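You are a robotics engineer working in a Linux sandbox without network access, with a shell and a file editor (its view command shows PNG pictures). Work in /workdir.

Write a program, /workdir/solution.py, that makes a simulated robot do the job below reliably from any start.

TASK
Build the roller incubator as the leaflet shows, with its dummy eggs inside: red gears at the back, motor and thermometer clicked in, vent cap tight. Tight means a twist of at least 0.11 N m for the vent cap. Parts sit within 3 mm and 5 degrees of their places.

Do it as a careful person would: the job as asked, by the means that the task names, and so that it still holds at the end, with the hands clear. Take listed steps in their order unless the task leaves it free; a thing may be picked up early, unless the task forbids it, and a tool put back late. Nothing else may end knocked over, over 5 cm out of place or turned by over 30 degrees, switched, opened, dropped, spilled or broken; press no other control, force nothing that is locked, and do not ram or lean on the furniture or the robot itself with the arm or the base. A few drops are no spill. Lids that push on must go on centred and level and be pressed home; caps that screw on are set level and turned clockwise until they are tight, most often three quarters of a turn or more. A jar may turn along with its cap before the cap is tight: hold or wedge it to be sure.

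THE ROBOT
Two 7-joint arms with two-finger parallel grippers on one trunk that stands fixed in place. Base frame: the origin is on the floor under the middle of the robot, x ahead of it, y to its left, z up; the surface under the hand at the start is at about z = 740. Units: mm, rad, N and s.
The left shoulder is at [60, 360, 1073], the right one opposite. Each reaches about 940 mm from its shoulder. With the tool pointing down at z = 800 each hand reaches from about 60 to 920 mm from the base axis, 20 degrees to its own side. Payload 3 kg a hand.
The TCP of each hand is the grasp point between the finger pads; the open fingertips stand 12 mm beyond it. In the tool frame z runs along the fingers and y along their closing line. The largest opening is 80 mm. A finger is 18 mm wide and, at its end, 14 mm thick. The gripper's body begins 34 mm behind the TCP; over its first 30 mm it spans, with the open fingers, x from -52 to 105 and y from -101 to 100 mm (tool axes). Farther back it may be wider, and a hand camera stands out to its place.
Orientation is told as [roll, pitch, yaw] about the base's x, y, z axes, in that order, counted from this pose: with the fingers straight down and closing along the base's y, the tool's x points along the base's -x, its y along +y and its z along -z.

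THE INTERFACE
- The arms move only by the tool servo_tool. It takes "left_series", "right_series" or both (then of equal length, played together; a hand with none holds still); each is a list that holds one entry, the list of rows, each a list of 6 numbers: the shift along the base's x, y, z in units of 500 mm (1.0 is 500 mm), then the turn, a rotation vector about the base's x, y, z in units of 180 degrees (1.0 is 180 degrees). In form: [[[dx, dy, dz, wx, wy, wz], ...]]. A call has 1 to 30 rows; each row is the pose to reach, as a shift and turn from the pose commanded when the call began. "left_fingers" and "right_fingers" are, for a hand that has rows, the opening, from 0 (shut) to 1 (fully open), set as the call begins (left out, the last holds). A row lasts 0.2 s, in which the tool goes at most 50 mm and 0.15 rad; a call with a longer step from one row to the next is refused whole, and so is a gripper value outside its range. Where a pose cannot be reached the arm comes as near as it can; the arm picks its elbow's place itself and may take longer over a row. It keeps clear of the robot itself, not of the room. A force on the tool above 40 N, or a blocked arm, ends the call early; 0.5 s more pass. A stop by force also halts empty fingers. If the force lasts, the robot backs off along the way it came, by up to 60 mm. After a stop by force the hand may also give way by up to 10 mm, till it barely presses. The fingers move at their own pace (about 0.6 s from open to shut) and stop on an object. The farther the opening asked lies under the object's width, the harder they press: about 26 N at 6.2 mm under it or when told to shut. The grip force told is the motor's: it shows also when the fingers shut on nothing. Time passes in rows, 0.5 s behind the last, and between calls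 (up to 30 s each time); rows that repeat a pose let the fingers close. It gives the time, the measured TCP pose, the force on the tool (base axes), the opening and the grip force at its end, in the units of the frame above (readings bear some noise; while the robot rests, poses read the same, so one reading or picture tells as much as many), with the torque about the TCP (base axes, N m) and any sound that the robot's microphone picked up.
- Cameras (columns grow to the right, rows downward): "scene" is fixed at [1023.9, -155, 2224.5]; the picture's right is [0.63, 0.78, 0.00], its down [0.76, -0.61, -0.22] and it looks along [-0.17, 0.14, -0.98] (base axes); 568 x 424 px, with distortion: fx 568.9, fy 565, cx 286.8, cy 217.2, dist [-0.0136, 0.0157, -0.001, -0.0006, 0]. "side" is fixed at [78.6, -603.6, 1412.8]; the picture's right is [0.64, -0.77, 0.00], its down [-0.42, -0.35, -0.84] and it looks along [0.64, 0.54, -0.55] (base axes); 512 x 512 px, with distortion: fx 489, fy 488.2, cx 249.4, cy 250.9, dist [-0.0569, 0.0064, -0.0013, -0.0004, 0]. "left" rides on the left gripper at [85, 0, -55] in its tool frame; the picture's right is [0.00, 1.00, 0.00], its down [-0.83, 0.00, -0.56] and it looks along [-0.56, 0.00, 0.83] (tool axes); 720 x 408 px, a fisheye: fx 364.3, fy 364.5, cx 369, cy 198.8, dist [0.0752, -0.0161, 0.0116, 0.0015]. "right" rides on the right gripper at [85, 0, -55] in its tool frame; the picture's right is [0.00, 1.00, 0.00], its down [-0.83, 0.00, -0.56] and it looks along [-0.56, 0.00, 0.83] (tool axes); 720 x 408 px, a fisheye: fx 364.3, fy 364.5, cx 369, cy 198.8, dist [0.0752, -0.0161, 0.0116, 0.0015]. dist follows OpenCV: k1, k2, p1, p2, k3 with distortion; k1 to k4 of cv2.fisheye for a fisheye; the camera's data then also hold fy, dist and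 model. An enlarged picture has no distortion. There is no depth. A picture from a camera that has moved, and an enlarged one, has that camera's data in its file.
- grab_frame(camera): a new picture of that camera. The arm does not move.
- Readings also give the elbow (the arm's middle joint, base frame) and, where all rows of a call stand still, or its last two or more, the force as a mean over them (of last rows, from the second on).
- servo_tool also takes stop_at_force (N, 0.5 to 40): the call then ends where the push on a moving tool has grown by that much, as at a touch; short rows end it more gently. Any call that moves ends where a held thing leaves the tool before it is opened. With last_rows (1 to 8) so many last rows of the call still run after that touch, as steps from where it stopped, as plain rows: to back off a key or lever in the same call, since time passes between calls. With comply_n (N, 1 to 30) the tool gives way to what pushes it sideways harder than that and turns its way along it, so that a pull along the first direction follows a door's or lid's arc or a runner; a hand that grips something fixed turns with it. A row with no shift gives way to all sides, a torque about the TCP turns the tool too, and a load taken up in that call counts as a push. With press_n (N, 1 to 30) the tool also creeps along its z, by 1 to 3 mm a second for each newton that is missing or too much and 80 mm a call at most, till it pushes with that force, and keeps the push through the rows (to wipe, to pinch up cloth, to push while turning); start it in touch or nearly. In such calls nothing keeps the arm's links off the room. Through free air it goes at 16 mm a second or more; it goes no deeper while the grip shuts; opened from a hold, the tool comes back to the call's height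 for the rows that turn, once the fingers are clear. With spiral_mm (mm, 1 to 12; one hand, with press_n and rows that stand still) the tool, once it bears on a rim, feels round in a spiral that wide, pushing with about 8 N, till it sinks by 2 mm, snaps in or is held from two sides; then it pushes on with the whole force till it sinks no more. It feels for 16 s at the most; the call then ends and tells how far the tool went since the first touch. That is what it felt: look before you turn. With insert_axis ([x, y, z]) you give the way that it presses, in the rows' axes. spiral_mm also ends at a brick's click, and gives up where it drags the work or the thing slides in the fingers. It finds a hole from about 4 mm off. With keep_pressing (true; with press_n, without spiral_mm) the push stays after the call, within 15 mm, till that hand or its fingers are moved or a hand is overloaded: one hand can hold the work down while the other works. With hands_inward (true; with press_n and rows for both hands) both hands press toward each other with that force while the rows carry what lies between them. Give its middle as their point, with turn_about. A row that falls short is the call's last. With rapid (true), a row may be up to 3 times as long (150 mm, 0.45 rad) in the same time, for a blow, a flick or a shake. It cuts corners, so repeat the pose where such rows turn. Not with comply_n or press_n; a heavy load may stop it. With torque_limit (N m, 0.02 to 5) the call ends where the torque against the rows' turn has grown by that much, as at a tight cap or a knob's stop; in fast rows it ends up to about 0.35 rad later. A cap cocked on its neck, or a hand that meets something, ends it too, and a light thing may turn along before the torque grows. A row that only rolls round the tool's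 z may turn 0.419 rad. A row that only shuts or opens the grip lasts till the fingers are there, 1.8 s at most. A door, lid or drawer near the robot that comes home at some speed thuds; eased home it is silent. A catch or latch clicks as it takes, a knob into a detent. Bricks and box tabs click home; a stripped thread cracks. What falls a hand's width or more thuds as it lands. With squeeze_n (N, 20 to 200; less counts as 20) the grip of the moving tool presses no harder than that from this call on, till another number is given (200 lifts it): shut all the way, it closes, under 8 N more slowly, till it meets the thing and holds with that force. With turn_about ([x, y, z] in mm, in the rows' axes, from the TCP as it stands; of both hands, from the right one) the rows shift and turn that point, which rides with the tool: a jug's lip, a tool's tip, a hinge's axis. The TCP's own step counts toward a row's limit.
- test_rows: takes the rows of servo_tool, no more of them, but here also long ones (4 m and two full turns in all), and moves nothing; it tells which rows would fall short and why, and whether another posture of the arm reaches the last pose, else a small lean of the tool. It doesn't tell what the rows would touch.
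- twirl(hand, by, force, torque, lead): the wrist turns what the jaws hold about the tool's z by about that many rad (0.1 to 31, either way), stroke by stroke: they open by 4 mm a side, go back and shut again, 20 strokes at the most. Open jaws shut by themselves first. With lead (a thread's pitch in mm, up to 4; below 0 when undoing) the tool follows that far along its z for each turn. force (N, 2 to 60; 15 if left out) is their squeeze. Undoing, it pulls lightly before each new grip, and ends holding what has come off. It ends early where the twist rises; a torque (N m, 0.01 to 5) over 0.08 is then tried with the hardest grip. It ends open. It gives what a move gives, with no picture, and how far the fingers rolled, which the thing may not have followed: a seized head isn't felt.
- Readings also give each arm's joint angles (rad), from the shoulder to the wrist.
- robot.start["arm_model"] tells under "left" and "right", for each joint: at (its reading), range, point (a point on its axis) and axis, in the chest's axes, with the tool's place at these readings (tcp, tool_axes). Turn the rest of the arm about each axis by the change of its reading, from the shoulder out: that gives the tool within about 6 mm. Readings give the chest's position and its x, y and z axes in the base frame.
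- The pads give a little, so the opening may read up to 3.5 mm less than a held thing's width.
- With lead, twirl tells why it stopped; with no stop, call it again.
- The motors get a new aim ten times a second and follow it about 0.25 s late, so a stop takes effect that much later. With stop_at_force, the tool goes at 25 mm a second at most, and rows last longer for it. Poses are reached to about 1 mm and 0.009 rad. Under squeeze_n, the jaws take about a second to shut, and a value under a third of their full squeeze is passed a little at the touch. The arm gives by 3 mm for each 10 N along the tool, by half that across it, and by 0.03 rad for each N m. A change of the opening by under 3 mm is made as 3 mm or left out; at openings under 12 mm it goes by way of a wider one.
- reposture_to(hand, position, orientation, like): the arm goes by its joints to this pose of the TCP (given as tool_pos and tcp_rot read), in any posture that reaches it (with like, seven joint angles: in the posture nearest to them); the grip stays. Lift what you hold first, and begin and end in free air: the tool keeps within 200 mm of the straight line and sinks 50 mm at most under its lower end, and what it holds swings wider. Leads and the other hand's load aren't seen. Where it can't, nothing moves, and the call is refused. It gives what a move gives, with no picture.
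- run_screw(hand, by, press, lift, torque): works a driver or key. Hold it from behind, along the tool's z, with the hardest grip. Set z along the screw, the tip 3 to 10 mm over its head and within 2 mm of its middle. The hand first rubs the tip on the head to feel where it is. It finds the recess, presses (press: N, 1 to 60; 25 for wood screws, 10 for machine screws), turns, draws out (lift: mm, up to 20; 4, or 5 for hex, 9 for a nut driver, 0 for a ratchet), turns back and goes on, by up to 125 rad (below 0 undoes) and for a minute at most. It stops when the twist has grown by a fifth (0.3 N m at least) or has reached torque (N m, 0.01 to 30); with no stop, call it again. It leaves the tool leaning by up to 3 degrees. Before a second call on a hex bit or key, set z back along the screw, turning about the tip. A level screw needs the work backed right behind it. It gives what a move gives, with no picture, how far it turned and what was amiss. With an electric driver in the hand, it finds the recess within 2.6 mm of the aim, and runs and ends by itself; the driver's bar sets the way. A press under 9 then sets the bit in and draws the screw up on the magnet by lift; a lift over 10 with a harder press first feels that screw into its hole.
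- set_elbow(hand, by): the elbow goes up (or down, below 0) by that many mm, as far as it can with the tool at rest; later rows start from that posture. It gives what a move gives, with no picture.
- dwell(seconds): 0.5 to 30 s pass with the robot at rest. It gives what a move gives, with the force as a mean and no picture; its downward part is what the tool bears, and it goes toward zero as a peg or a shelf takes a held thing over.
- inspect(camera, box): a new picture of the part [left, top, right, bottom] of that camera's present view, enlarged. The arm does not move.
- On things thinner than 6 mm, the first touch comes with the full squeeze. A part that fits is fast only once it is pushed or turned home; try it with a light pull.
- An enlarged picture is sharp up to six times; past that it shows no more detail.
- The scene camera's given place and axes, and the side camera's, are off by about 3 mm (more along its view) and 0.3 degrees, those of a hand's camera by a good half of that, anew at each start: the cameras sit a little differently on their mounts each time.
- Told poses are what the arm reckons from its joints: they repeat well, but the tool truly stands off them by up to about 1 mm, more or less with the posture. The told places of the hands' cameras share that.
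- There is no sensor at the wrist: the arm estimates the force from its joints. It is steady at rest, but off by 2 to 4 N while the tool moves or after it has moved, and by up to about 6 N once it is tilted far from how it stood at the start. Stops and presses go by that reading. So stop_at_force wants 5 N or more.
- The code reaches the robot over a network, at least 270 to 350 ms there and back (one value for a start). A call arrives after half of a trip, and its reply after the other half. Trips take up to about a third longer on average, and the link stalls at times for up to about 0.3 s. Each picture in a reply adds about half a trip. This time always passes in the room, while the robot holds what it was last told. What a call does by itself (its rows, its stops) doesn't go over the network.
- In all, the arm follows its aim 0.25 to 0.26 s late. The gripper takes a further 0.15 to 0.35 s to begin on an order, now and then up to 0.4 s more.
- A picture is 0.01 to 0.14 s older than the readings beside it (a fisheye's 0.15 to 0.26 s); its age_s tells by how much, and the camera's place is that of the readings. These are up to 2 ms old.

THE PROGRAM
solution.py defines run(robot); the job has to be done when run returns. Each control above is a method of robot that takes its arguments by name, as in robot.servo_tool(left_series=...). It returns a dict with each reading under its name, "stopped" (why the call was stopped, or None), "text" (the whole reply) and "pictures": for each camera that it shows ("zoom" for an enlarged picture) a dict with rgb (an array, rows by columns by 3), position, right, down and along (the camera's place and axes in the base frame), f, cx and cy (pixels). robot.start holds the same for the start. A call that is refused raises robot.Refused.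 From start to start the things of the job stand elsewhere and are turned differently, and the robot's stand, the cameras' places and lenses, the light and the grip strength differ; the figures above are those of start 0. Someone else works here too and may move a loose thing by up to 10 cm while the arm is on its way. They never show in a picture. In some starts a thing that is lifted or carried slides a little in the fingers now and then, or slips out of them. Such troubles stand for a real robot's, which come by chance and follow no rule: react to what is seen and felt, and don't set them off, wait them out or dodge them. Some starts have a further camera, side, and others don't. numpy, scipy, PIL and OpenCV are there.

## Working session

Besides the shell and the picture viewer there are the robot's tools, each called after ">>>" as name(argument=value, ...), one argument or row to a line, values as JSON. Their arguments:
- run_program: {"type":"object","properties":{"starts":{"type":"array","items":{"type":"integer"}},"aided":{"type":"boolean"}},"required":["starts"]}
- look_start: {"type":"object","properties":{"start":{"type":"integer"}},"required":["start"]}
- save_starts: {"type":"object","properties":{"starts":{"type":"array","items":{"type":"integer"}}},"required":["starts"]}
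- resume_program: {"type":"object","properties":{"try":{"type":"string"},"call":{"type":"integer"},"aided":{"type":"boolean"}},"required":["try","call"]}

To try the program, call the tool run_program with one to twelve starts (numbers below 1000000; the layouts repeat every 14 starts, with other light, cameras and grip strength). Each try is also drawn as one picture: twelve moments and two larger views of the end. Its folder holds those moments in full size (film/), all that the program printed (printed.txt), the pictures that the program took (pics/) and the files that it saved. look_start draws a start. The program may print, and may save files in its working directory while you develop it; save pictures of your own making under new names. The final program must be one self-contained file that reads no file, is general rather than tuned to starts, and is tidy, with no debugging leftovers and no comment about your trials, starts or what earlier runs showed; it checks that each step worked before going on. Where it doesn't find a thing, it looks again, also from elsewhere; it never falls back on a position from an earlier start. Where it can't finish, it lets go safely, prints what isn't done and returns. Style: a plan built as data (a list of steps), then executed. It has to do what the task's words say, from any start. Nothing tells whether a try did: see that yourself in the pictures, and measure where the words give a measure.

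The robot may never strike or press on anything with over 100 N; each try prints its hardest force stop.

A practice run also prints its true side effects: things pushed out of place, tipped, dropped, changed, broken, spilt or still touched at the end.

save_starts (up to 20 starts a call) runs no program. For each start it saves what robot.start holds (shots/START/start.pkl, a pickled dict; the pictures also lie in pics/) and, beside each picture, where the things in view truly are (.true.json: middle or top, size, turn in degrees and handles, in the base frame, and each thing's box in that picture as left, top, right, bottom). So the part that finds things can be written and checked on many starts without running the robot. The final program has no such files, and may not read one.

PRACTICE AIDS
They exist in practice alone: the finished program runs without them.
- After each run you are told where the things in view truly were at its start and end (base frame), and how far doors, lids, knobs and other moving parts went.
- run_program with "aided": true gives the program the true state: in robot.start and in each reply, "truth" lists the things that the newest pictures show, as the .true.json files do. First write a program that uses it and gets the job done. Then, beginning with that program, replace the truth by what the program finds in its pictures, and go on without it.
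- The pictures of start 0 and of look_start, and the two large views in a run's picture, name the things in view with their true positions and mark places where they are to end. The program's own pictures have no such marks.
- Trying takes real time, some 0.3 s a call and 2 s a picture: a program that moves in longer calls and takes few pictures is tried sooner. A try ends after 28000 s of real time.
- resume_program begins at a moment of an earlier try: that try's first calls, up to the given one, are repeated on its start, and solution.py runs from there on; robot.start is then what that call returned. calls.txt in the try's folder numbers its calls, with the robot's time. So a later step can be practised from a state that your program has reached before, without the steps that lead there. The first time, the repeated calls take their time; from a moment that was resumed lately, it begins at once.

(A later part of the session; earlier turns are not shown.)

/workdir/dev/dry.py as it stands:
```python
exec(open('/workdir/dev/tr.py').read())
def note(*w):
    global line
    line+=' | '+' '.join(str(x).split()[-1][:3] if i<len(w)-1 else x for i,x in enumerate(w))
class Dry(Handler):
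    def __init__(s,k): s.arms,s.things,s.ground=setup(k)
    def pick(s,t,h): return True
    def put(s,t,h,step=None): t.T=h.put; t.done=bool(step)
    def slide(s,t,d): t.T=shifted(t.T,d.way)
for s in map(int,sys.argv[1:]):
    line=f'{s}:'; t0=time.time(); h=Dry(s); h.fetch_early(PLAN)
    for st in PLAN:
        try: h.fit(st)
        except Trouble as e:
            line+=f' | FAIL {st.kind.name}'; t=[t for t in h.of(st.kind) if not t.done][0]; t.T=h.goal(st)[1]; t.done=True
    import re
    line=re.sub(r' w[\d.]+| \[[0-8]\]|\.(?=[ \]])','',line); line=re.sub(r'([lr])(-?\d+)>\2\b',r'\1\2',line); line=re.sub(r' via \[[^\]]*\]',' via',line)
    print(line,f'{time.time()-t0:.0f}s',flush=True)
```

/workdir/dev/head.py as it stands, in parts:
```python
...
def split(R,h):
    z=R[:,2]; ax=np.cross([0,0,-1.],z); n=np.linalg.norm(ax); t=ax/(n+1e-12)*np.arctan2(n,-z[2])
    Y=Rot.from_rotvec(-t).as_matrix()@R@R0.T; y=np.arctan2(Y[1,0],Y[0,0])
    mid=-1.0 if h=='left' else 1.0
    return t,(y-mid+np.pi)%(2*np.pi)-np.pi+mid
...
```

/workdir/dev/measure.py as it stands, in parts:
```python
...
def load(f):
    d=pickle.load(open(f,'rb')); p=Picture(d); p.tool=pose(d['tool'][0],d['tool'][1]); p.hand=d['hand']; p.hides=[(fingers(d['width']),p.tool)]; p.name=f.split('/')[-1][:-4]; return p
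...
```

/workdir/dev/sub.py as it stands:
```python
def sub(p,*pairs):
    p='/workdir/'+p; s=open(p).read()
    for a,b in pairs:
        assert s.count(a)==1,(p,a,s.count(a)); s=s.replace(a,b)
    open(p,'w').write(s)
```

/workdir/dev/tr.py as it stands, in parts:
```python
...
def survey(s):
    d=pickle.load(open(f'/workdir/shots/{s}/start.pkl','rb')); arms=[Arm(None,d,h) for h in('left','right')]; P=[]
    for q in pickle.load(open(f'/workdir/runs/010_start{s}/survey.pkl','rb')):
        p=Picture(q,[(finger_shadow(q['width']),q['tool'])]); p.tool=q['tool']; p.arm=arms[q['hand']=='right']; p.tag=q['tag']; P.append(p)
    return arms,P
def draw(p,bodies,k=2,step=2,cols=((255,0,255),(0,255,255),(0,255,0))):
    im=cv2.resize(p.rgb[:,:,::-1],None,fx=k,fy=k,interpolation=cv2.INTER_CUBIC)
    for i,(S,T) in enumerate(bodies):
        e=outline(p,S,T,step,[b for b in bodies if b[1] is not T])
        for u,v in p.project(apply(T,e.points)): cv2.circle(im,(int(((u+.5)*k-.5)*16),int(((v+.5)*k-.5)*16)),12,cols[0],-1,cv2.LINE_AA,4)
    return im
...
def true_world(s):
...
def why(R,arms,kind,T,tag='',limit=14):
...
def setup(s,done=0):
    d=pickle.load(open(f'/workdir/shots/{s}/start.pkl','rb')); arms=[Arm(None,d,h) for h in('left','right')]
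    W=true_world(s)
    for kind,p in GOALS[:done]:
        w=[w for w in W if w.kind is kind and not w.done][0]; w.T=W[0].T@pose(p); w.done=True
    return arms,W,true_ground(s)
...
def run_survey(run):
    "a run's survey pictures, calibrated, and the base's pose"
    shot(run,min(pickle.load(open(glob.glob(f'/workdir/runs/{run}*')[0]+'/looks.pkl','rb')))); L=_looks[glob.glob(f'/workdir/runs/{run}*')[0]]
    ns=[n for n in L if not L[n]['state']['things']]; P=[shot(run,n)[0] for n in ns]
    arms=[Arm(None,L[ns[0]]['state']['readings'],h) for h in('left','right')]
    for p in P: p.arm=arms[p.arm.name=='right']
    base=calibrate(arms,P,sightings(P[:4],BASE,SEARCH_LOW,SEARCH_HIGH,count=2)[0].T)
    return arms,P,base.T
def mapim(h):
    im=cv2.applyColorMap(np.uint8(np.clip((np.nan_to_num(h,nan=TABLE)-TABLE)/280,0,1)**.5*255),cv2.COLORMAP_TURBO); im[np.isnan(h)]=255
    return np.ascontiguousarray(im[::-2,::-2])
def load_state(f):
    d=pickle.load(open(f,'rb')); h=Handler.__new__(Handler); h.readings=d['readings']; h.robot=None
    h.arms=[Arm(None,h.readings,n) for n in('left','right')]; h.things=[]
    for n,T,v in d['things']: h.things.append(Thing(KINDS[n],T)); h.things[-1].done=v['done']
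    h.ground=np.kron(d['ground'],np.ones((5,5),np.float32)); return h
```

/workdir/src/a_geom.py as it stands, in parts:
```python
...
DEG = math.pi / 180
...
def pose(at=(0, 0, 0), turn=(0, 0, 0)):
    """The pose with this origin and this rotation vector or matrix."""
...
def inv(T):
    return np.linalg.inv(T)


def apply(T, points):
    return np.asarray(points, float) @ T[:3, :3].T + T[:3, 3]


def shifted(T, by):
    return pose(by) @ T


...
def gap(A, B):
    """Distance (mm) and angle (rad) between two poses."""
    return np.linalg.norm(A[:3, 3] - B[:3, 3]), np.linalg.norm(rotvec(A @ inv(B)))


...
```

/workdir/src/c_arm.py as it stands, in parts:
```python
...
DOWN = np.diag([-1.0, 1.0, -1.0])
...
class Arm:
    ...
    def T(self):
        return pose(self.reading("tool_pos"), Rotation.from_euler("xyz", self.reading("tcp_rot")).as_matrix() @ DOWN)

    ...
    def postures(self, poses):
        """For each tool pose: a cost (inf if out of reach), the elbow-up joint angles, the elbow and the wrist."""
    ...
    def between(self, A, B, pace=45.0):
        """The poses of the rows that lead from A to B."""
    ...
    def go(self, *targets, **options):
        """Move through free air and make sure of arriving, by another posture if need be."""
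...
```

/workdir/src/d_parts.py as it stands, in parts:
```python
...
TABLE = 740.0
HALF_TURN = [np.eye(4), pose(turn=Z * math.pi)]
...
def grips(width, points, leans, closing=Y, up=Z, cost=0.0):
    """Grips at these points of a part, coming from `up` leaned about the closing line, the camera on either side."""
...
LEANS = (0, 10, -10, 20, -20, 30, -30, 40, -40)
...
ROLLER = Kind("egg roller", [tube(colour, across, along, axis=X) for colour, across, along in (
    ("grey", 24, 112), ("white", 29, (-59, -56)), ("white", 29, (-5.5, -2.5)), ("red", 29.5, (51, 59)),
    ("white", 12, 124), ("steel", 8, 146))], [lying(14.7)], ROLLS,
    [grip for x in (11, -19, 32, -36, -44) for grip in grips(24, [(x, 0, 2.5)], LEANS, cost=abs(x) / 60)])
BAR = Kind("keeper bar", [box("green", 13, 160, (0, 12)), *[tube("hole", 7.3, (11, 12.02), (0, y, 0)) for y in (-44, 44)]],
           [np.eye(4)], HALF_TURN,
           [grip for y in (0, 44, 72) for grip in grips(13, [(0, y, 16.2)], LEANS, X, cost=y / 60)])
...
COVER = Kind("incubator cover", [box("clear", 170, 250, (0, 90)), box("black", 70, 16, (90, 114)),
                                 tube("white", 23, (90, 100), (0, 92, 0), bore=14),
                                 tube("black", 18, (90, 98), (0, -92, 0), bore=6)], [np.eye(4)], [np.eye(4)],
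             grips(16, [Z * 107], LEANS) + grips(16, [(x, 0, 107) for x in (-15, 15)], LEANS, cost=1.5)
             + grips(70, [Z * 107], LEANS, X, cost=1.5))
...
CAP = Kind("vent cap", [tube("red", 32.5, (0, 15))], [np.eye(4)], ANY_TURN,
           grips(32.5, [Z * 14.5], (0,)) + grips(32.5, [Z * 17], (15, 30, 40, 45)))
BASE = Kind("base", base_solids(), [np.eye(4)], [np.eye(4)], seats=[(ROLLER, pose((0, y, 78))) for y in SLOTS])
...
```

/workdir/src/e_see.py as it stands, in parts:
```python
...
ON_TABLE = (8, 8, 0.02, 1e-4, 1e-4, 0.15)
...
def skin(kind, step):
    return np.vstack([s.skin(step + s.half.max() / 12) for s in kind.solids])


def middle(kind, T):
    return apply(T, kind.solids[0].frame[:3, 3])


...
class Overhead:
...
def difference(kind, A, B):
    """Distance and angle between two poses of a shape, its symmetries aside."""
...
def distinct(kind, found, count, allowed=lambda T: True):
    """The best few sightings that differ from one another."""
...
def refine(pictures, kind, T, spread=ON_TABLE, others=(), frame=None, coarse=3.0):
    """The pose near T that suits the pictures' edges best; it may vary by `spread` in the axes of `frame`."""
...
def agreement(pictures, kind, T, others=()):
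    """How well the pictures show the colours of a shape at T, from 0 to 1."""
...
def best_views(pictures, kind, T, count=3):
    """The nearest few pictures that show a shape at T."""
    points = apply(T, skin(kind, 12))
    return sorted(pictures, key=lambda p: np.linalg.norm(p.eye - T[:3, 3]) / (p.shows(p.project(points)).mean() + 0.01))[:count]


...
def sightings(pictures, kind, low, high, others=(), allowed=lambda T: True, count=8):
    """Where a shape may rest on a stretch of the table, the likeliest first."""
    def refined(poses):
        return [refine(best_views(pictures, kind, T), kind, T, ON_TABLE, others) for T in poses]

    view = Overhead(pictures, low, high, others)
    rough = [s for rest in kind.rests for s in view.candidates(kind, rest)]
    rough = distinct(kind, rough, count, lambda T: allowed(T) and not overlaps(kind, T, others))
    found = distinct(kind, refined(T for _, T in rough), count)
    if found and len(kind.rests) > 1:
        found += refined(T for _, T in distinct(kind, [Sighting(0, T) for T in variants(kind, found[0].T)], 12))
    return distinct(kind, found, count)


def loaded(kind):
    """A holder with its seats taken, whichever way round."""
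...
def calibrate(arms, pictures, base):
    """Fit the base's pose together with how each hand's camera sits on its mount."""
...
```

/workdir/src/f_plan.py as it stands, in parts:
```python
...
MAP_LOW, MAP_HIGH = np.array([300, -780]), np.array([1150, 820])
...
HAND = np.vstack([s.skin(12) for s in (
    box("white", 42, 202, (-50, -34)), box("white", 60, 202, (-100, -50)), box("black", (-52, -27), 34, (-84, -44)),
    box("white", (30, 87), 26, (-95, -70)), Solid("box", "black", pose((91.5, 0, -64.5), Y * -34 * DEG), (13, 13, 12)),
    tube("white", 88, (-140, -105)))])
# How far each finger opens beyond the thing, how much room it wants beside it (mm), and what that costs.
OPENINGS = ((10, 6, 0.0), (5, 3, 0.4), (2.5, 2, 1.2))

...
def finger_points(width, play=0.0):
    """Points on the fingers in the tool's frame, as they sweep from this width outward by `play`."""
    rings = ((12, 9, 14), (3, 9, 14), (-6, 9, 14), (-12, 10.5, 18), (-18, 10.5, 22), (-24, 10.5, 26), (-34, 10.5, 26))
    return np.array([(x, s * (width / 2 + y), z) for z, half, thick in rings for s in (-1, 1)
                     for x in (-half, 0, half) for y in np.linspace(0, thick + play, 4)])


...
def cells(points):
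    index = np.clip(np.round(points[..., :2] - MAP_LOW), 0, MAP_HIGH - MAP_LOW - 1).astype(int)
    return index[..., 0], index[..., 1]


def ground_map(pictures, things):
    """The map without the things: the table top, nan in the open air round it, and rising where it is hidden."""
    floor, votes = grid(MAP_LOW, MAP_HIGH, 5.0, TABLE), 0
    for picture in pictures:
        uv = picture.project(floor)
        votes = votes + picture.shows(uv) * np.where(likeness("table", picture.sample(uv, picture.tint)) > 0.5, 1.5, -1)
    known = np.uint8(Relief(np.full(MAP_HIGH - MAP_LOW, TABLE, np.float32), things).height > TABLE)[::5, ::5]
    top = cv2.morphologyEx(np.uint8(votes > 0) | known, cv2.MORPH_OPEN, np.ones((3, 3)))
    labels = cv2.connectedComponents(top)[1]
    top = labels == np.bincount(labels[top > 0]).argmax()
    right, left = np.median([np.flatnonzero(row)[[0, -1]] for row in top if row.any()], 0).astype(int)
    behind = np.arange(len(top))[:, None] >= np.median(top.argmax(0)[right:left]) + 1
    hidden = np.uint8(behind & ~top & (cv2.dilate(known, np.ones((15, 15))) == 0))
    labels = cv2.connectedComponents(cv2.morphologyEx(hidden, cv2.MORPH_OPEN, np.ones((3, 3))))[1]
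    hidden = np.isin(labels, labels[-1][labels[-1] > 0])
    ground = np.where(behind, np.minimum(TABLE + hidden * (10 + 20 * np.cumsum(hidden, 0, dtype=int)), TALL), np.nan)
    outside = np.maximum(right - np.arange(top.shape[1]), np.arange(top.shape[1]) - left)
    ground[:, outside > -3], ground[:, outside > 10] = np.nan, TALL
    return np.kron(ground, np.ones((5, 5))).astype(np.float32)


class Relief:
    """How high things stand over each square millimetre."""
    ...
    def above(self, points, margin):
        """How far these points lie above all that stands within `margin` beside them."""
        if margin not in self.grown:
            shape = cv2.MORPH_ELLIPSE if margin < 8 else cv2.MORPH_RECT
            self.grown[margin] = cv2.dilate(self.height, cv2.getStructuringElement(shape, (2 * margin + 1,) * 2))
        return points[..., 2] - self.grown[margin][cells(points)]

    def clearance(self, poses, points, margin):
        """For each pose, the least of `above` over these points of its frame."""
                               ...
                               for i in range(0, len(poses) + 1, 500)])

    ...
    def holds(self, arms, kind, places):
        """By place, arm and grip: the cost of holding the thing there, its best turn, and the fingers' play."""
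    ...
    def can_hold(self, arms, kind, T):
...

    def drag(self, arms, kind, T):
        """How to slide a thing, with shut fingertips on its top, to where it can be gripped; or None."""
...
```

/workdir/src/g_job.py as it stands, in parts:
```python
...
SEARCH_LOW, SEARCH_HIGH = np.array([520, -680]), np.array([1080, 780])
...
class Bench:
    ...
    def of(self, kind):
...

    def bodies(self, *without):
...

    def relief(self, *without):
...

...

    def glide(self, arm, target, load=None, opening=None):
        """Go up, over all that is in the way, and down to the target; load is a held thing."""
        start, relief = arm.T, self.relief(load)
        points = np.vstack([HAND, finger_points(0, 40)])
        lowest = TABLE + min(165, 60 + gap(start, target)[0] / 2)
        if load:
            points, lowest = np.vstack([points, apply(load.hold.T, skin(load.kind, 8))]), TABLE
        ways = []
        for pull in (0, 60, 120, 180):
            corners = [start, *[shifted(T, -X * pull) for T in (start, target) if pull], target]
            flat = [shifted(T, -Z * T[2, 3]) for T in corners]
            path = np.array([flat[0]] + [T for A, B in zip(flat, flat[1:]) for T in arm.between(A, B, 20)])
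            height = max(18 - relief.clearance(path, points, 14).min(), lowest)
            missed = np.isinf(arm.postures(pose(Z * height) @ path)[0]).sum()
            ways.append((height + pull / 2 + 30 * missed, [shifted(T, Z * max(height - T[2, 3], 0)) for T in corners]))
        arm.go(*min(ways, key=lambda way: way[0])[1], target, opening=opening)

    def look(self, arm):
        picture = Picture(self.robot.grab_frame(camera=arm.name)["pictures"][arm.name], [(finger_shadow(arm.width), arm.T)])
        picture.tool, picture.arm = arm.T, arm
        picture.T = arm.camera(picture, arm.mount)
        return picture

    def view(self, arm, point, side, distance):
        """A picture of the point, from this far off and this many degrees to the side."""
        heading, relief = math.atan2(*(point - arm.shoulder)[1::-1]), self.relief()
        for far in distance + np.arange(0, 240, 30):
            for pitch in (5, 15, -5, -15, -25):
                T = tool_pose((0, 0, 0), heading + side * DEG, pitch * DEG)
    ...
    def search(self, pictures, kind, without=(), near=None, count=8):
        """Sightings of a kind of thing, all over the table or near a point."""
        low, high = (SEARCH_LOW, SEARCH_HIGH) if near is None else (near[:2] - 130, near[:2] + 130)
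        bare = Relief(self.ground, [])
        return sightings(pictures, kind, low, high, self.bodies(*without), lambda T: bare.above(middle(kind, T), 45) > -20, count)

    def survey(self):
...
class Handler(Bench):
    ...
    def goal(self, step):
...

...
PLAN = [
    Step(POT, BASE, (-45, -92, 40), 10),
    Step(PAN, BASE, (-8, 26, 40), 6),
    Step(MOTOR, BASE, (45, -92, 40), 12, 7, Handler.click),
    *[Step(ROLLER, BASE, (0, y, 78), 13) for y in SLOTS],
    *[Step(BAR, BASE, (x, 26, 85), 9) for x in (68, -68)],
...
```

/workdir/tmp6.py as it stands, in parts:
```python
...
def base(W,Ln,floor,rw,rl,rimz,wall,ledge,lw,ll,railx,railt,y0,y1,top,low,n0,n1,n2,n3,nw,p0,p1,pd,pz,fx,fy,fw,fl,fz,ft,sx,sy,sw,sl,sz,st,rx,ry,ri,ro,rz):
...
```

View /tmp/s.png

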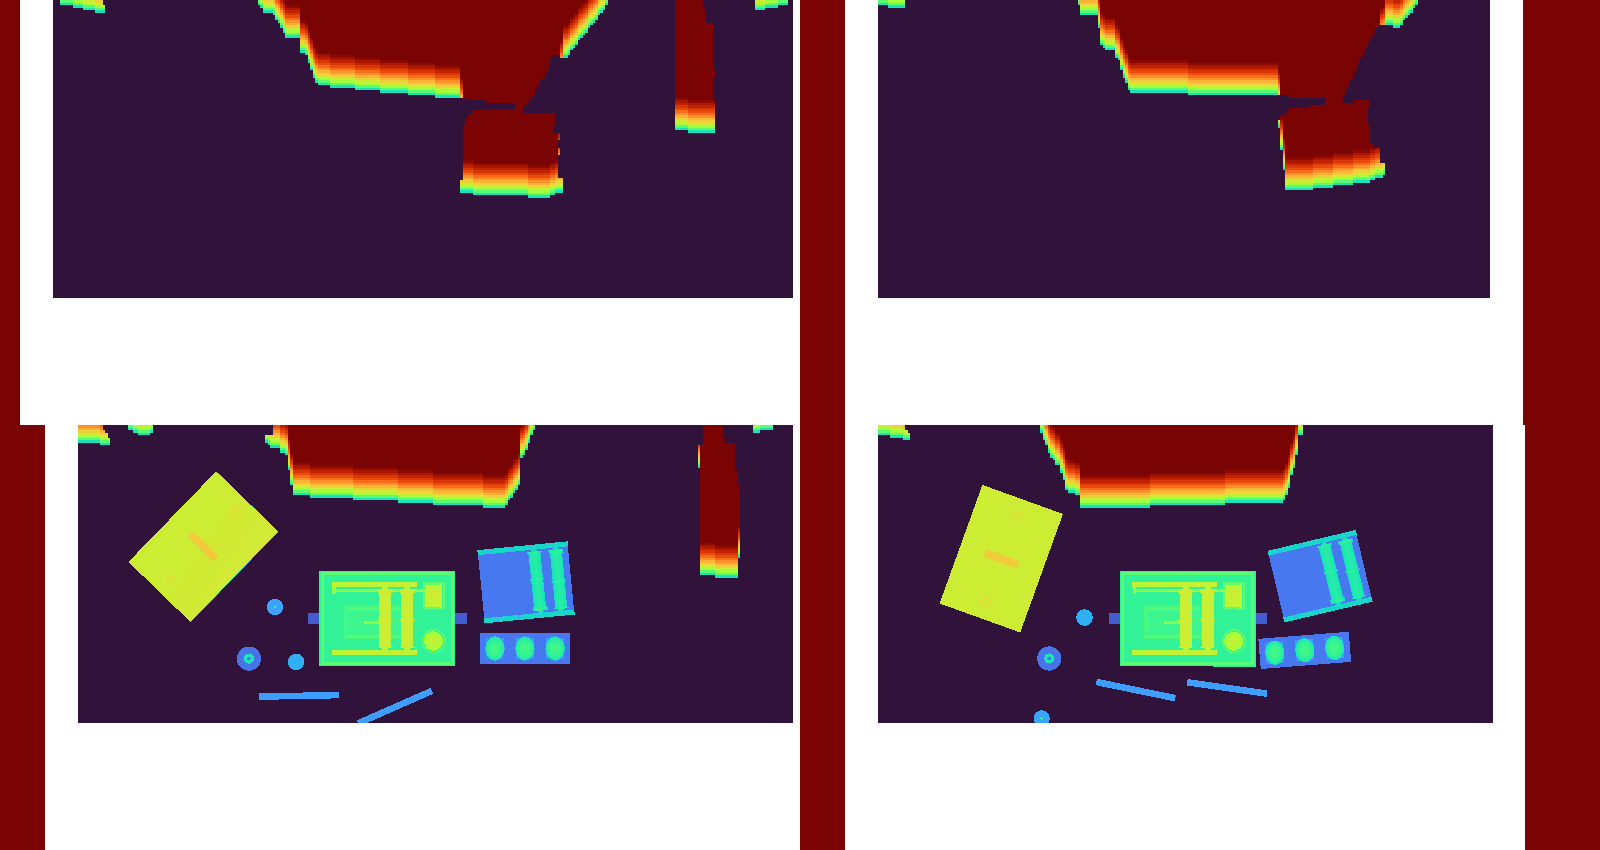

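```bash
cd /workdir; export OMP_NUM_THREADS=1 OPENBLAS_NUM_THREADS=1; cat > /tmp/e.py <<'E'
exec(open('/workdir/dev/sub.py').read())
sub('src/f_plan.py',('''    right, left = np.median([np.flatnonzero(row)[[0, -1]] for row in top if row.any()], 0).astype(int)
''','''    base = (things[0].T[1, 3] - MAP_LOW[1]) / 5
    half = np.abs(np.median([np.flatnonzero(row)[[0, -1]] for row in top if row.any()], 0) - base).min()
    right, left = int(base - half), int(base + half)
'''),('''    """The map without the things: the table top, nan in the open air round it, and rising where it is hidden."""
''','''    """The map without the things: the table top, nan in the open air round it, and rising where it is hidden.

    Furniture beside the table may mirror its colour, so only the nearer side edge is trusted, on both sides of the base.
    """
'''))
sub('src/g_job.py',('''        bare = Relief(self.ground, [])
        return sightings(pictures, kind, low, high, self.bodies(*without), lambda T: bare.above(middle(kind, T), 45) > -20, count)
''','''        bare, large = Relief(self.ground, []), kind.solids[0].half.prod() > 1.5e4 and kind.solids[0].half.max() > 85
        return sightings(pictures, kind, low, high, self.bodies(*without), lambda T: large or bare.above(middle(kind, T), 45) > -20, count)
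'''.replace("kind.solids[0].half.prod() > 1.5e4 and kind.solids[0].half.max() > 85","kind.solids[0].half.max() > 85")))
E
python3 /tmp/e.py
cat > /tmp/t7.py <<'E'
exec(open('/workdir/dev/tr.py').read())
import os
def cached(r):
    f=f'/tmp/sv_{r}.pkl'
    if not os.path.exists(f):
        if r.startswith('010'):
            arms,P=survey(int(r.split('start')[1])); B=calibrate(arms,P,sightings(P[:4],BASE,SEARCH_LOW,SEARCH_HIGH,count=2)[0].T).T
        else: arms,P,B=run_survey(r)
        pickle.dump((arms,P,B),open(f,'wb'))
    return pickle.load(open(f,'rb'))
RUNS=[f'010_start{s}' for s in (0,1,2,4,5,8,9,11)]+[f'013_start{s}' for s in (13,3,12)]
if __name__=='__main__':
  ims=[]
  for r in RUNS:
    arms,P,B=cached(r); s=int(r.split('start')[1]); T=[w.T for w in true_world(s) if w.kind is COVER][0]; V=best_views(P,COVER,T)
    a=refine(V,COVER,T,ON_TABLE,[(BASE.solids,B)],coarse=1.5); ag=agreement(V,COVER,a.T)
    f=sightings(P,COVER,SEARCH_LOW,SEARCH_HIGH,[(BASE.solids,B)])
    print(r,'true',round(a.score,2),'share',round(a.score**2/ag,2),'agree',round(ag,2),'found',[(round(q.score,2),round(difference(COVER,q.T,T)[0]),round(difference(COVER,q.T,T)[1]/DEG)) for q in f[:4]])
    if s in(13,3,5,0):
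        im=draw(V[0],[(COVER.solids,a.T)],1.3,3); ims.append(im)
  cv2.imwrite('/tmp/s.png',np.vstack([np.hstack(ims[:2]),np.hstack(ims[2:])]))
E
python3 /tmp/t7.py
```

```text
010_start0 true 0.77 share 0.64 agree 0.93 found [(0.77, 0, 0), (0.57, 1, 177), (0.45, 17, 177), (0.36, 653, 3)]
010_start1 true 0.75 share 0.61 agree 0.93 found [(0.75, 1, 0), (0.53, 5, 180), (0.49, 18, 11), (0.4, 643, 180)]
010_start2 true 0.75 share 0.59 agree 0.94 found [(0.75, 2, 0), (0.46, 45, 31), (0.4, 6, 166), (0.37, 713, 57)]
010_start4 true 0.81 share 0.7 agree 0.92 found [(0.8, 0, 0), (0.57, 4, 179), (0.36, 615, 90), (0.35, 670, 6)]
010_start5 true 0.75 share 0.59 agree 0.96 found [(0.74, 1, 0), (0.37, 715, 161), (0.36, 747, 178), (0.34, 719, 53)]
010_start8 true 0.73 share 0.57 agree 0.95 found [(0.73, 1, 0), (0.39, 663, 69), (0.39, 16, 152), (0.36, 24, 25)]
010_start9 true 0.82 share 0.72 agree 0.94 found [(0.82, 0, 0), (0.59, 1, 179), (0.45, 13, 11), (0.44, 35, 22)]
010_start11 true 0.77 share 0.66 agree 0.89 found [(0.77, 1, 0), (0.57, 1, 178), (0.56, 14, 9), (0.42, 665, 1)]
013_start13 true 0.76 share 0.6 agree 0.97 found [(0.56, 2, 178), (0.54, 13, 8), (0.48, 17, 1), (0.43, 17, 179)]
013_start3 true 0.74 share 0.59 agree 0.93 found [(0.56, 1, 8), (0.52, 2, 172), (0.43, 21, 177), (0.32, 670, 32)]
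013_start12 true 0.79 share 0.67 agree 0.94 found [(0.79, 1, 0), (0.57, 1, 177), (0.37, 673, 100), (0.35, 644, 69)]
```

View /tmp/s.png

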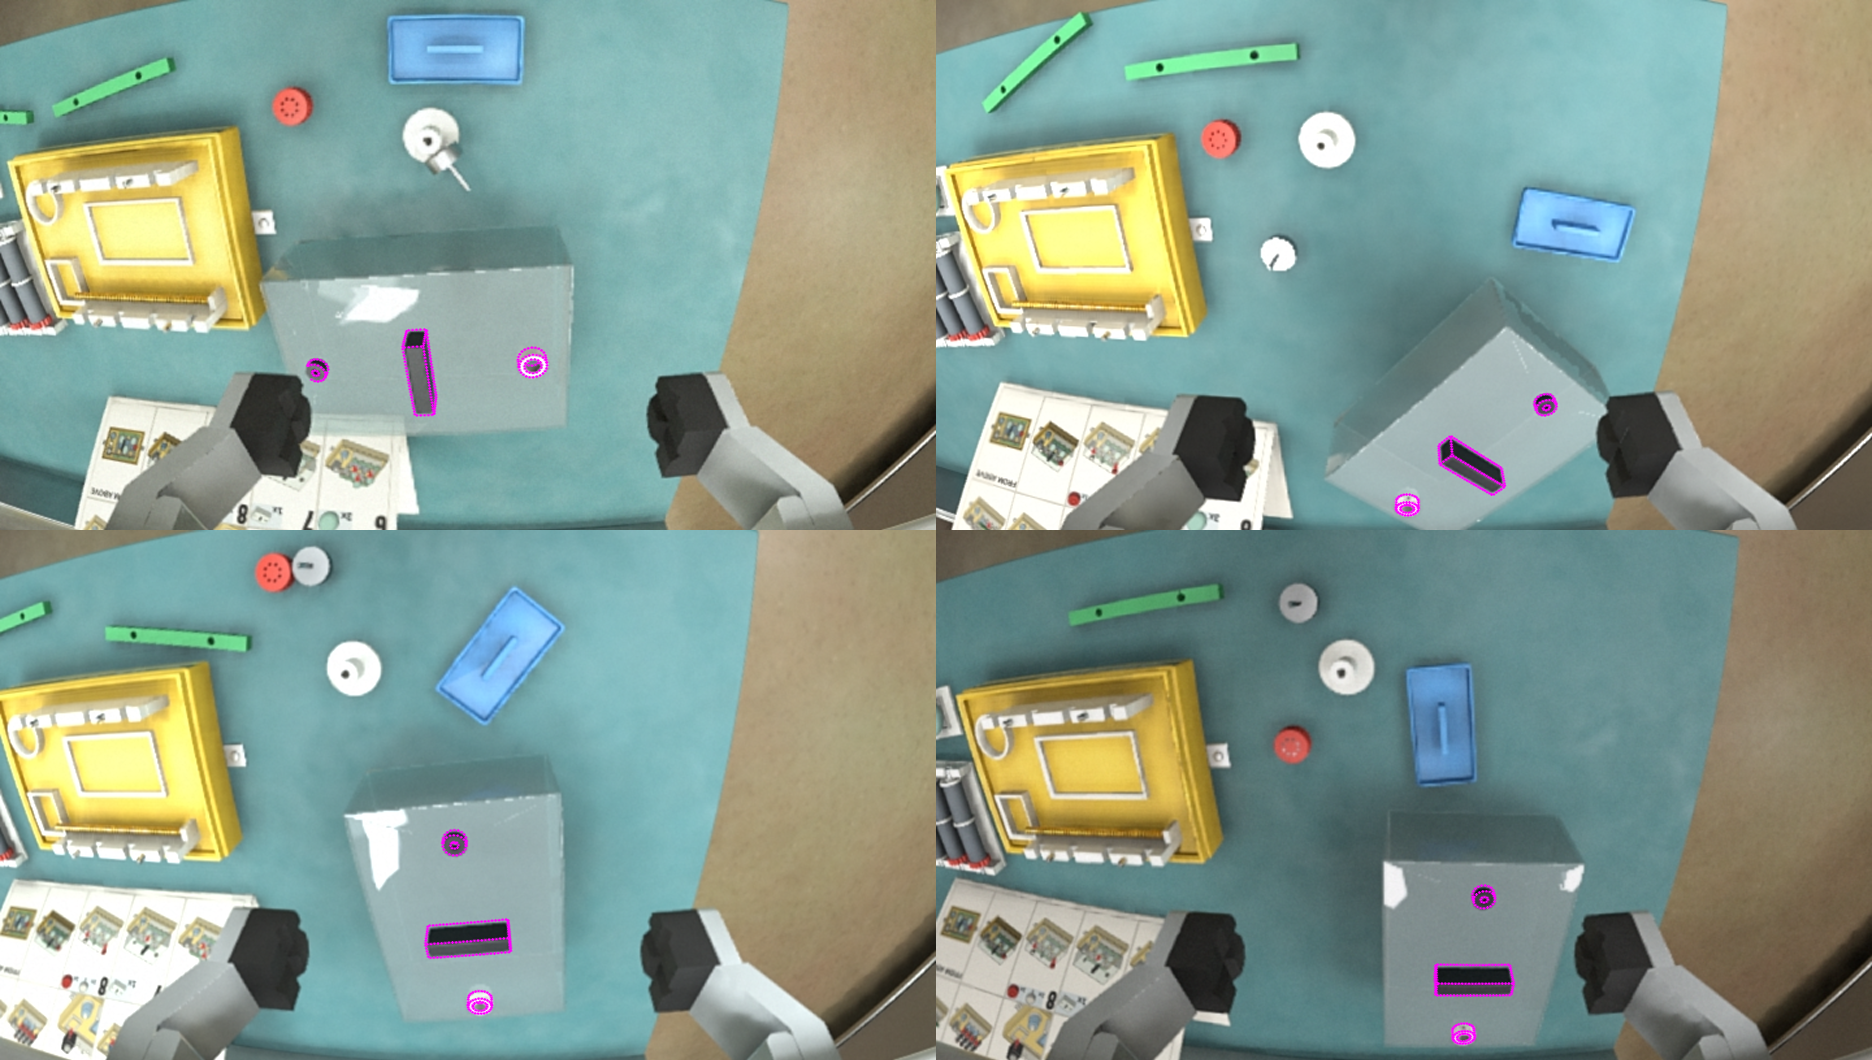

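```bash
cd /workdir; export OMP_NUM_THREADS=1 OPENBLAS_NUM_THREADS=1; cat > /tmp/e.py <<'E'
exec(open('/workdir/dev/sub.py').read())
sub('src/e_see.py',('''    return distinct(kind, found, count)


def loaded''','''    found, best = distinct(kind, found, count), 0.3
    while found and best + 0.02 < found[0].score < 0.7:
        best, T = found[0]
        nudges = [pose(turn=Z * 0.15), pose(turn=-Z * 0.15), *[pose(way * 9) for way in (0 * X, X, -X, Y, -Y)]]
        about = pose(middle(kind, T))
        found = distinct(kind, found + refined(about @ nudge @ turn @ inv(about) @ T for nudge in nudges for turn in HALF_TURN), count)
    return found


def loaded'''))
E
python3 /tmp/e.py; python3 /tmp/t7.py | tail -3
cat > /tmp/t8.py <<'E'
exec(open('/workdir/dev/tr.py').read())
for r in ('013_start13','013_start2','013_start9'):
    h=load_state(f'runs/{r}/state5.pkl'); site,goal=h.goal(PLAN[5]); print(r)
    for t in [t for t in h.of(ROLLER) if not t.done]:
        R=h.relief(t); c=R.holds(h.arms,ROLLER,[t.T,goal])[0]; print(t.T[:3,3],np.isfinite(c).sum((2)).tolist(), 'gear x',t.T[0,0])
    why(R,h.arms,ROLLER,goal,limit=4)
E
python3 /tmp/t8.py
```

```text
013_start13 true 0.76 share 0.6 agree 0.97 found [(0.76, 1, 0), (0.56, 2, 178), (0.54, 13, 8), (0.48, 17, 1)]
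013_start3 true 0.74 share 0.59 agree 0.93 found [(0.74, 1, 0), (0.6, 2, 178), (0.43, 21, 177), (0.32, 670, 32)]
013_start12 true 0.79 share 0.67 agree 0.94 found [(0.79, 1, 0), (0.57, 1, 177), (0.37, 673, 100), (0.35, 644, 69)]
013_start13
[ 835.17 -348.54  763.99] [[0, 0], [47, 16]] gear x 0.9992684727533384
[ 834.1  -305.72  763.97] [[0, 0], [47, 16]] gear x -0.9992222431249713
 egg roller [762.77  92.76 817.94]
    l g0 at[11.  0.  2.] lean-0 yaw0 fing6.8 hand22.0 link118 ik0.0 d676 q7 0.3
    l g0 at[11.  0.  2.] lean-10 yaw0 fing14.7 hand26.8 link111 ik0.0 d665 q7 0.3
    l g1 at[11.  0.  2.] lean0 yaw-180 fing6.8 hand22.0 link118 ik0.0 d676 q7 -2.9
    l g1 at[11.  0.  2.] lean10 yaw-180 fing14.7 hand29.6 link111 ik0.0 d665 q7 -2.9
013_start2
[ 862.38 -284.17  763.96] [[0, 0], [36, 10]] gear x 0.972496394970617
[ 852.74 -242.57  763.96] [[0, 0], [36, 10]] gear x -0.9719762805884485
 egg roller [762.84  92.49 817.96]
    l g0 at[11.  0.  2.] lean-0 yaw-0 fing7.1 hand22.0 link119 ik0.0 d676 q7 0.3
    l g0 at[11.  0.  2.] lean-10 yaw-0 fing14.7 hand26.8 link111 ik0.0 d665 q7 0.3
    l g1 at[11.  0.  2.] lean0 yaw-180 fing7.1 hand22.0 link119 ik0.0 d676 q7 -2.9
    l g1 at[11.  0.  2.] lean10 yaw-180 fing14.7 hand29.7 link111 ik0.0 d665 q7 -2.9
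013_start9
[ 868.43 -354.88  763.99] [[0, 0], [30, 20]] gear x 0.9636267022956406
[ 857.26 -314.28  764.  ] [[0, 0], [30, 20]] gear x -0.962928817503487
 egg roller [762.95  43.07 818.03]
    l g0 at[11.  0.  2.] lean0 yaw-0 fing7.6 hand22.0 link118 ik0.6 d695 q7 0.5
    l g1 at[11.  0.  2.] lean-0 yaw-180 fing7.6 hand22.0 link118 ik0.6 d695 q7 -2.7
    l g4 at[11.  0.  2.] lean10 yaw-0 fing4.1 hand19.7 link102 ik0.0 d665 q7 0.5
    r g4 at[11.  0.  2.] lean10 yaw-0 fing4.1 hand19.7 link103 ik1.2 d706 q7 0.7
```

```bash
cd /workdir; export OMP_NUM_THREADS=1 OPENBLAS_NUM_THREADS=1; cat > /tmp/e.py <<'E'
exec(open('/workdir/dev/sub.py').read())
sub('src/f_plan.py',('(2.5, 2, 1.2))','(2.5, 2, 1.2), (1.7, 1, 2.5))'))
sub('src/d_parts.py',('''[grip for x in (11, -19, 32, -36, -44) for grip in grips(24, [(x, 0, 2.5)], LEANS, cost=abs(x) / 60)])''',
'''[grip for x in (11, -19, 32, -36, -44) for z in (-1, 2.5) for grip in grips(24, [(x, 0, z)], LEANS, cost=abs(x) / 60 + z / 5)])'''))
s=open('src/g_job.py').read()
a=s.index('    def glide('); b=s.index('    def look(')
s=s[:a]+'''    def glide(self, arm, target, load=None, opening=None):
        """Go to the target over all that is in the way; a load (a held thing) is carried no higher than need be."""
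        start, relief = arm.T, self.relief(load)
        points = np.vstack([HAND, finger_points(0, 40)])
        lowest = TABLE + min(165, 60 + gap(start, target)[0] / 2)
        if load:
            points, lowest = np.vstack([HAND, finger_points(arm.width), apply(load.hold.T, skin(load.kind, 8))]), TABLE
        ways = []
        for pull in (0, 60, 120, 180):
            bends = [shifted(T, -Z * T[2, 3]) for T in (start, *[shifted(T, -X * pull) for T in (start, target) if pull], target)]
            legs = [arm.between(A, B, 20) for A, B in zip(bends, bends[1:])]
            path = np.array([bends[0]] + sum(legs, []))
            need = np.maximum(20 - relief.clearance(path, points, 14), lowest)
            height, corners, ends = start[2, 3], [], np.cumsum([len(leg) for leg in legs])
            for i, T in enumerate(path):
                if i in ends or (i and need[i:i + 2].max() > height):
                    corners.append(shifted(T, Z * height))
                if need[i:i + 2].max() > height:
                    height = need[i:i + 6].max() if load else need.max()
                    corners.append(shifted(T, Z * height))
            missed = np.isinf(arm.postures(pose(Z * height) @ path)[0]).sum()
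            ways.append((max(height, need.max()) + pull * (2 if load else 0.5) + 30 * missed, corners))
        corners = min(ways, key=lambda way: way[0])[1]
        if target[2, 3] > corners[-1][2, 3] and not load:
            corners.pop()
        arm.go(*corners, target, opening=opening)

'''+s[b:]
open('src/g_job.py','w').write(s)
E
python3 /tmp/e.py; (python3 dev/dry.py 0 1 2 3 4 5 6 > /tmp/d1.txt & python3 dev/dry.py 7 8 9 10 11 12 13 > /tmp/d2.txt; wait); cat /tmp/d1.txt /tmp/d2.txt
```

```text
0: | ear bar DRAG r0 [-18  68] | pot r0 | pan l0 | mot r35>-55 | rol r10 | rol r10 | rol r14>10 | rol r0 [10] via | rol r-20 | bar l30 | bar l-20 via | bar l0 | egg r-30 | egg r-20 | egg r5 | cov l10 | the l0 via | the l-50>40 | cap l0 12s
1: | ear bar DRAG l-20 [-140    0] | pot r0 | pan l10 | mot r30>-60 | rol r10 | rol r10 | rol r14>10 | rol r0 [10] via | rol l0 | bar l30 [17] via | bar r0 [10] via | bar l20 | bar r10 | egg r-30 | egg r20 | egg r10 | cov l0 | the r30>-60 | FAIL vent cap 15s
2: | pot r0 | pan l0 | mot r-30 [11] via | mot r-55>35 | rol r10 | rol r10 | rol r14>10 | rol r10 [10] via | rol l0 | bar l-40 | bar r10 [9] via | bar r0 | egg r20 | egg r20 | egg r10 | cov l20 | the l-60>30 [10] via | the l-50>40 | cap l0 11s
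3: | ear mot DRAG r30 [-68  18] | pot r0 | pan l0 | mot r20 [10] via | mot r-50>40 | rol r10 | rol r10 | rol r0 [9] via | rol l0 | rol r0 [11] via | rol l0 | bar l-40 | bar r0 | egg l20 | egg r-30 | egg r10 | cov l40 [11] via | cov l0 | the l-60>30 [11] via | the l-50>40 | cap l0 18s
4: | ear bar DRAG l0 [-18 -68] | pot r0 | pan l10 | mot r-50>40 | rol r10 | rol r10 | rol r14>10 | rol r-10 [9] via | rol l0 | bar l-20 [11] via | bar l-30 | FAIL keeper bar | egg r20 | egg r-20 | egg r5 | cov l0 | the l-60>30 [10] via | the l-50>40 | cap l0 15s
5: | ear cov DRAG l40 [-61 -35] | pot r0 | pan l30 | mot r0 [9] via | mot r-55>35 | rol r10 | rol r10 | rol r14>10 | rol r0 [9] via | rol l0 | bar l-30 | bar l10 | egg r20 | egg r-20 | egg r10 | cov l-30 via | cov l0 | the l-60>30 [11] via | the l-50>40 | cap l0 15s
6: | pot r0 | pan l0 | mot r30>-60 | rol r10 | rol r0 | rol r10 | rol r0 [9] via | rol l0 | bar l-30 | FAIL keeper bar | egg r-30 | egg r20 | egg r5 | cov l30 [10] via | cov l0 | the l-60>30 [10] via | the l-50>40 | cap l30 via | cap l0 10s
7: | pot r0 | pan l0 | mot r35>-55 | rol r10 | rol r10 | rol r0 [10] via | rol r-20 | rol r0 [14] via | rol r30 [9] | bar l-30 | bar l0 | egg l20 | egg r-30 | egg r10 | cov l40 | the l-60>30 [11] via | the l-50>40 | cap l0 13s
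8: | ear bar DRAG l-30 [-10 -39] | pot r10 | pan l0 | mot r35>-55 [9] via | mot l10 | rol r20 | rol r-20 [10] | rol r0 [11] via | rol l0 | rol r-10 [12] via | rol l0 | bar l-30 | bar l-30 [10] via | bar l0 | egg l5 | egg l20 | egg r-30 | cov l30 | the l-60>30 [11] via | the l-50>40 | cap l0 18s
9: | ear bar DRAG l0 [20 35] | pot r0 | pan l10 | mot r35>-55 | rol r10 | rol r0 | rol r10 | rol r0 [10] via | rol r-20 | bar l-20 [12] via | bar l30 | bar r0 | egg r20 | egg r10 | egg r10 | cov l10 | the l-60>30 [10] via | the l-50>40 | cap l0 14s
10: | ear bar DRAG r0 [-20   0] | pot r0 | pan l0 | mot r20 [9] via | mot r-55>35 | rol r10 | rol r10 | rol r0 [9] via | rol r-20 | rol r14>10 [14] via | rol r20 | bar l-40 | bar r-40 | egg r-30 | egg r-20 | egg r5 | cov l10 | the l-60>30 [10] via | the l-50>40 | cap l0 18s
11: | ear bar DRAG l0 [-26  97] | pot r-30 | pan l10 | mot r0 via | mot r-50>40 | rol r10 | rol r0 | rol r0 | rol r0 [9] via | rol r-20 | bar l-30 | bar r0 | egg r-30 | egg r10 | egg r0 | cov l10 | the l-60>30 [10] via | the l-50>40 | cap l30 [9] via | cap l0 12s
12: | ear bar DRAG l0 [-39  10] | pot r0 | pan l0 | mot r10 [9] via | mot r-55>35 | rol r10 | rol r0 | rol r10 | rol r0 [10] via | rol r-20 | bar l10 [9] via | bar l-30 | bar l-20 [9] via | bar l0 | egg r20 | egg r20 | egg r5 | cov l10 | the l-60>30 [10] via | the l-50>40 | cap l-15 via | cap l0 15s
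13: | pot r20 | pan l10 | mot r-30>60 | rol r10 | rol r0 | rol r10 | rol r0 [10] via | rol r-20 | bar l0 [9] via | bar l-30 | bar l-20 via | bar l0 | egg l20 | egg r-20 | egg r5 | cov l20 via | cov l10 | the l-60>30 [10] via | the l-50>40 | cap l0 10s
```

```bash
cd /workdir; export OMP_NUM_THREADS=1 OPENBLAS_NUM_THREADS=1; cat > /tmp/t9.py <<'E'
exec(open('/workdir/dev/tr.py').read())
ims=[]
for s in (1,4,6):
    arms,W,g=setup(s); h=Relief(g,W).height; h[np.isnan(g)]=np.nan; im=cv2.resize(mapim(h)[40:320,130:640],None,fx=1.25,fy=1.25); cv2.putText(im,str(s),(4,20),0,0.7,(0,255,255),2); ims.append(im)
    for w in W:
        if w.kind is BAR or (s==1 and w.kind is CAP):
            R=Relief(g,[q for q in W if q is not w]); print(s,w.kind.name,w.T[:2,3],'hold',R.can_hold(arms,w.kind,w.T))
            if w.T[0,3]>800 or s==4: why(R,arms,w.kind,w.T,limit=3)
cv2.imwrite('/tmp/s.png',np.hstack(ims))
E
python3 /tmp/t9.py
```

```text
1 keeper bar [856. 306.] hold False
 keeper bar [856. 306. 740.]
    l g2 at[ 0.  0. 16.] lean-10 yaw-179 fing2.8 hand-44.0 link130 ik0.5 d687 q7 -3.1
    l g3 at[ 0.  0. 16.] lean10 yaw1 fing2.8 hand-44.0 link130 ik0.5 d687 q7 0.1
    l g4 at[ 0.  0. 16.] lean10 yaw1 fing2.8 hand-44.0 link130 ik0.5 d687 q7 0.1
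1 keeper bar [623. -65.] hold True
1 vent cap [910. 153.] hold False
 vent cap [910. 153. 740.]
    l g6 at[ 0.  0. 17.] lean-40 yaw-180 fing2.0 hand-60.1 link7 ik1.8 d711 q7 -2.5
    l g7 at[ 0.  0. 17.] lean40 yaw-0 fing2.0 hand-66.9 link7 ik1.8 d711 q7 0.7
    l g6 at[ 0.  0. 17.] lean-40 yaw-195 fing2.0 hand-67.7 link-40 ik1.7 d708 q7 -3.3
4 keeper bar [652.  80.] hold False
 keeper bar [652.  80. 740.]
    r g0 at[ 0.  0. 16.] lean-0 yaw91 fing-45.3 hand-34.8 link54 ik0.0 d659 q7 -1.0
    l g0 at[ 0.  0. 16.] lean-0 yaw-89 fing-45.3 hand-34.8 link54 ik0.0 d578 q7 -1.2
    l g1 at[ 0.  0. 16.] lean-0 yaw-89 fing-45.3 hand-34.8 link54 ik0.0 d578 q7 -1.2
4 keeper bar [602.  53.] hold False
 keeper bar [602.  53. 740.]
    l g0 at[ 0.  0. 16.] lean-0 yaw-95 fing4.2 hand-43.8 link136 ik0.0 d546 q7 -1.2
    r g0 at[ 0.  0. 16.] lean-0 yaw85 fing4.2 hand-43.8 link136 ik0.0 d604 q7 -0.8
    r g1 at[ 0.  0. 16.] lean-0 yaw85 fing4.2 hand-43.8 link136 ik0.0 d604 q7 -0.8
6 keeper bar [893. 177.] hold False
 keeper bar [893. 177. 740.]
    l g26 at[ 0. 44. 16.] lean20 yaw-59 fing1.8 hand-62.1 link46 ik1.5 d706 q7 -1.0
    l g30 at[ 0. 44. 16.] lean30 yaw-59 fing1.3 hand-80.6 link30 ik1.0 d698 q7 -1.4
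    l g31 at[ 0. 44. 16.] lean-30 yaw121 fing1.3 hand-54.9 link30 ik1.3 d698 q7 1.7
6 keeper bar [ 620. -231.] hold True
```

View /tmp/s.png

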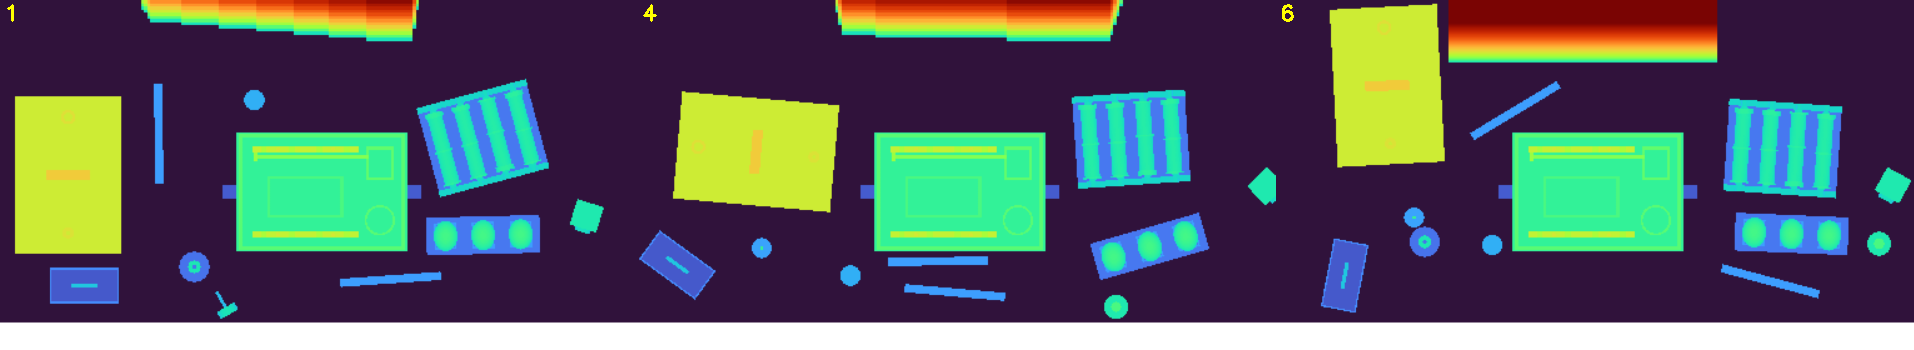

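```bash
cd /workdir; export OMP_NUM_THREADS=1 OPENBLAS_NUM_THREADS=1; cat > /tmp/t9.py <<'E'
exec(open('/workdir/dev/tr.py').read())
LONGEST_STRETCH=719
arms,W,g=setup(1); w=[w for w in W if w.kind is CAP][0]; R=Relief(g,[q for q in W if q is not w and q.kind is not BAR]); a=arms[0]
T=[];tag=[]
F=finger_points(0)
for dx,dy in((0,0),(-8,0),(-8,6),(0,9)):
  for point in range(-60,20,10):
    for lean in range(15,60,5):
      for spin in range(0,360,15):
        t=pose(turn=Z*point*DEG)@pose(turn=-Y*lean*DEG)@pose(turn=Z*spin*DEG)@pose(turn=DOWN)
        P=apply(t,F); low=P[P[:,2]<P[:,2].min()+0.5].mean(0)
        T.append(shifted(t,w.T[:3,3]+(dx,dy,15)-low)); tag.append((dx,dy,point,lean,spin))
T=np.array(T); c,q,el,wr=a.postures(T); d=np.linalg.norm(wr-a.shoulder,axis=1); h=R.clearance(T,HAND,3)
L=R.above(np.stack([T[:,:3,3]-207*T[:,:3,2],wr],1),45).min(1)-75
ok=np.isfinite(c)&(h>-3)
for i in sorted(np.flatnonzero(ok),key=lambda i:d[i]-min(h[i],5)*2)[:12]: print(tag[i],round(d[i]),h[i].round(1),L[i].round(),q[i].round(1))
print(a.limits)
arms,W,g=setup(4,8)
for w in W:
    if w.kind is BAR and not w.done:
        R=Relief(g,[q for q in W if q is not w]); print(w.T[:3,3],R.room[cells(apply(w.T,skin(BAR,6)))].min(),R.drag(arms,BAR,w.T))
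E
python3 /tmp/t9.py
```

```text
(0, 9, -40, 35, 240) 719 -2.4 44.0 [ 0.2  1.5  0.1  0.5  0.3  0.6 -2.9]
[[-2.86  2.86]
 [-1.73  1.73]
 [-2.86  2.86]
 [ 0.1   3.04]
 [-2.86  2.86]
 [-0.58  3.12]
 [-3.65  2.08]]
[602.  53. 740.] 35.0 Drag(cost=np.float64(3.021157158541642), arm=<__main__.Arm object at 0x7f23459e1f30>, tool=array([[ -0.94,   0.34,   0.  , 598.59],
       [  0.34,   0.94,   0.  ,  42.97],
       [  0.  ,   0.  ,  -1.  , 764.  ],
       [  0.  ,   0.  ,   0.  ,   1.  ]]), way=array([-18.12, -67.61,   0.  ]))
```

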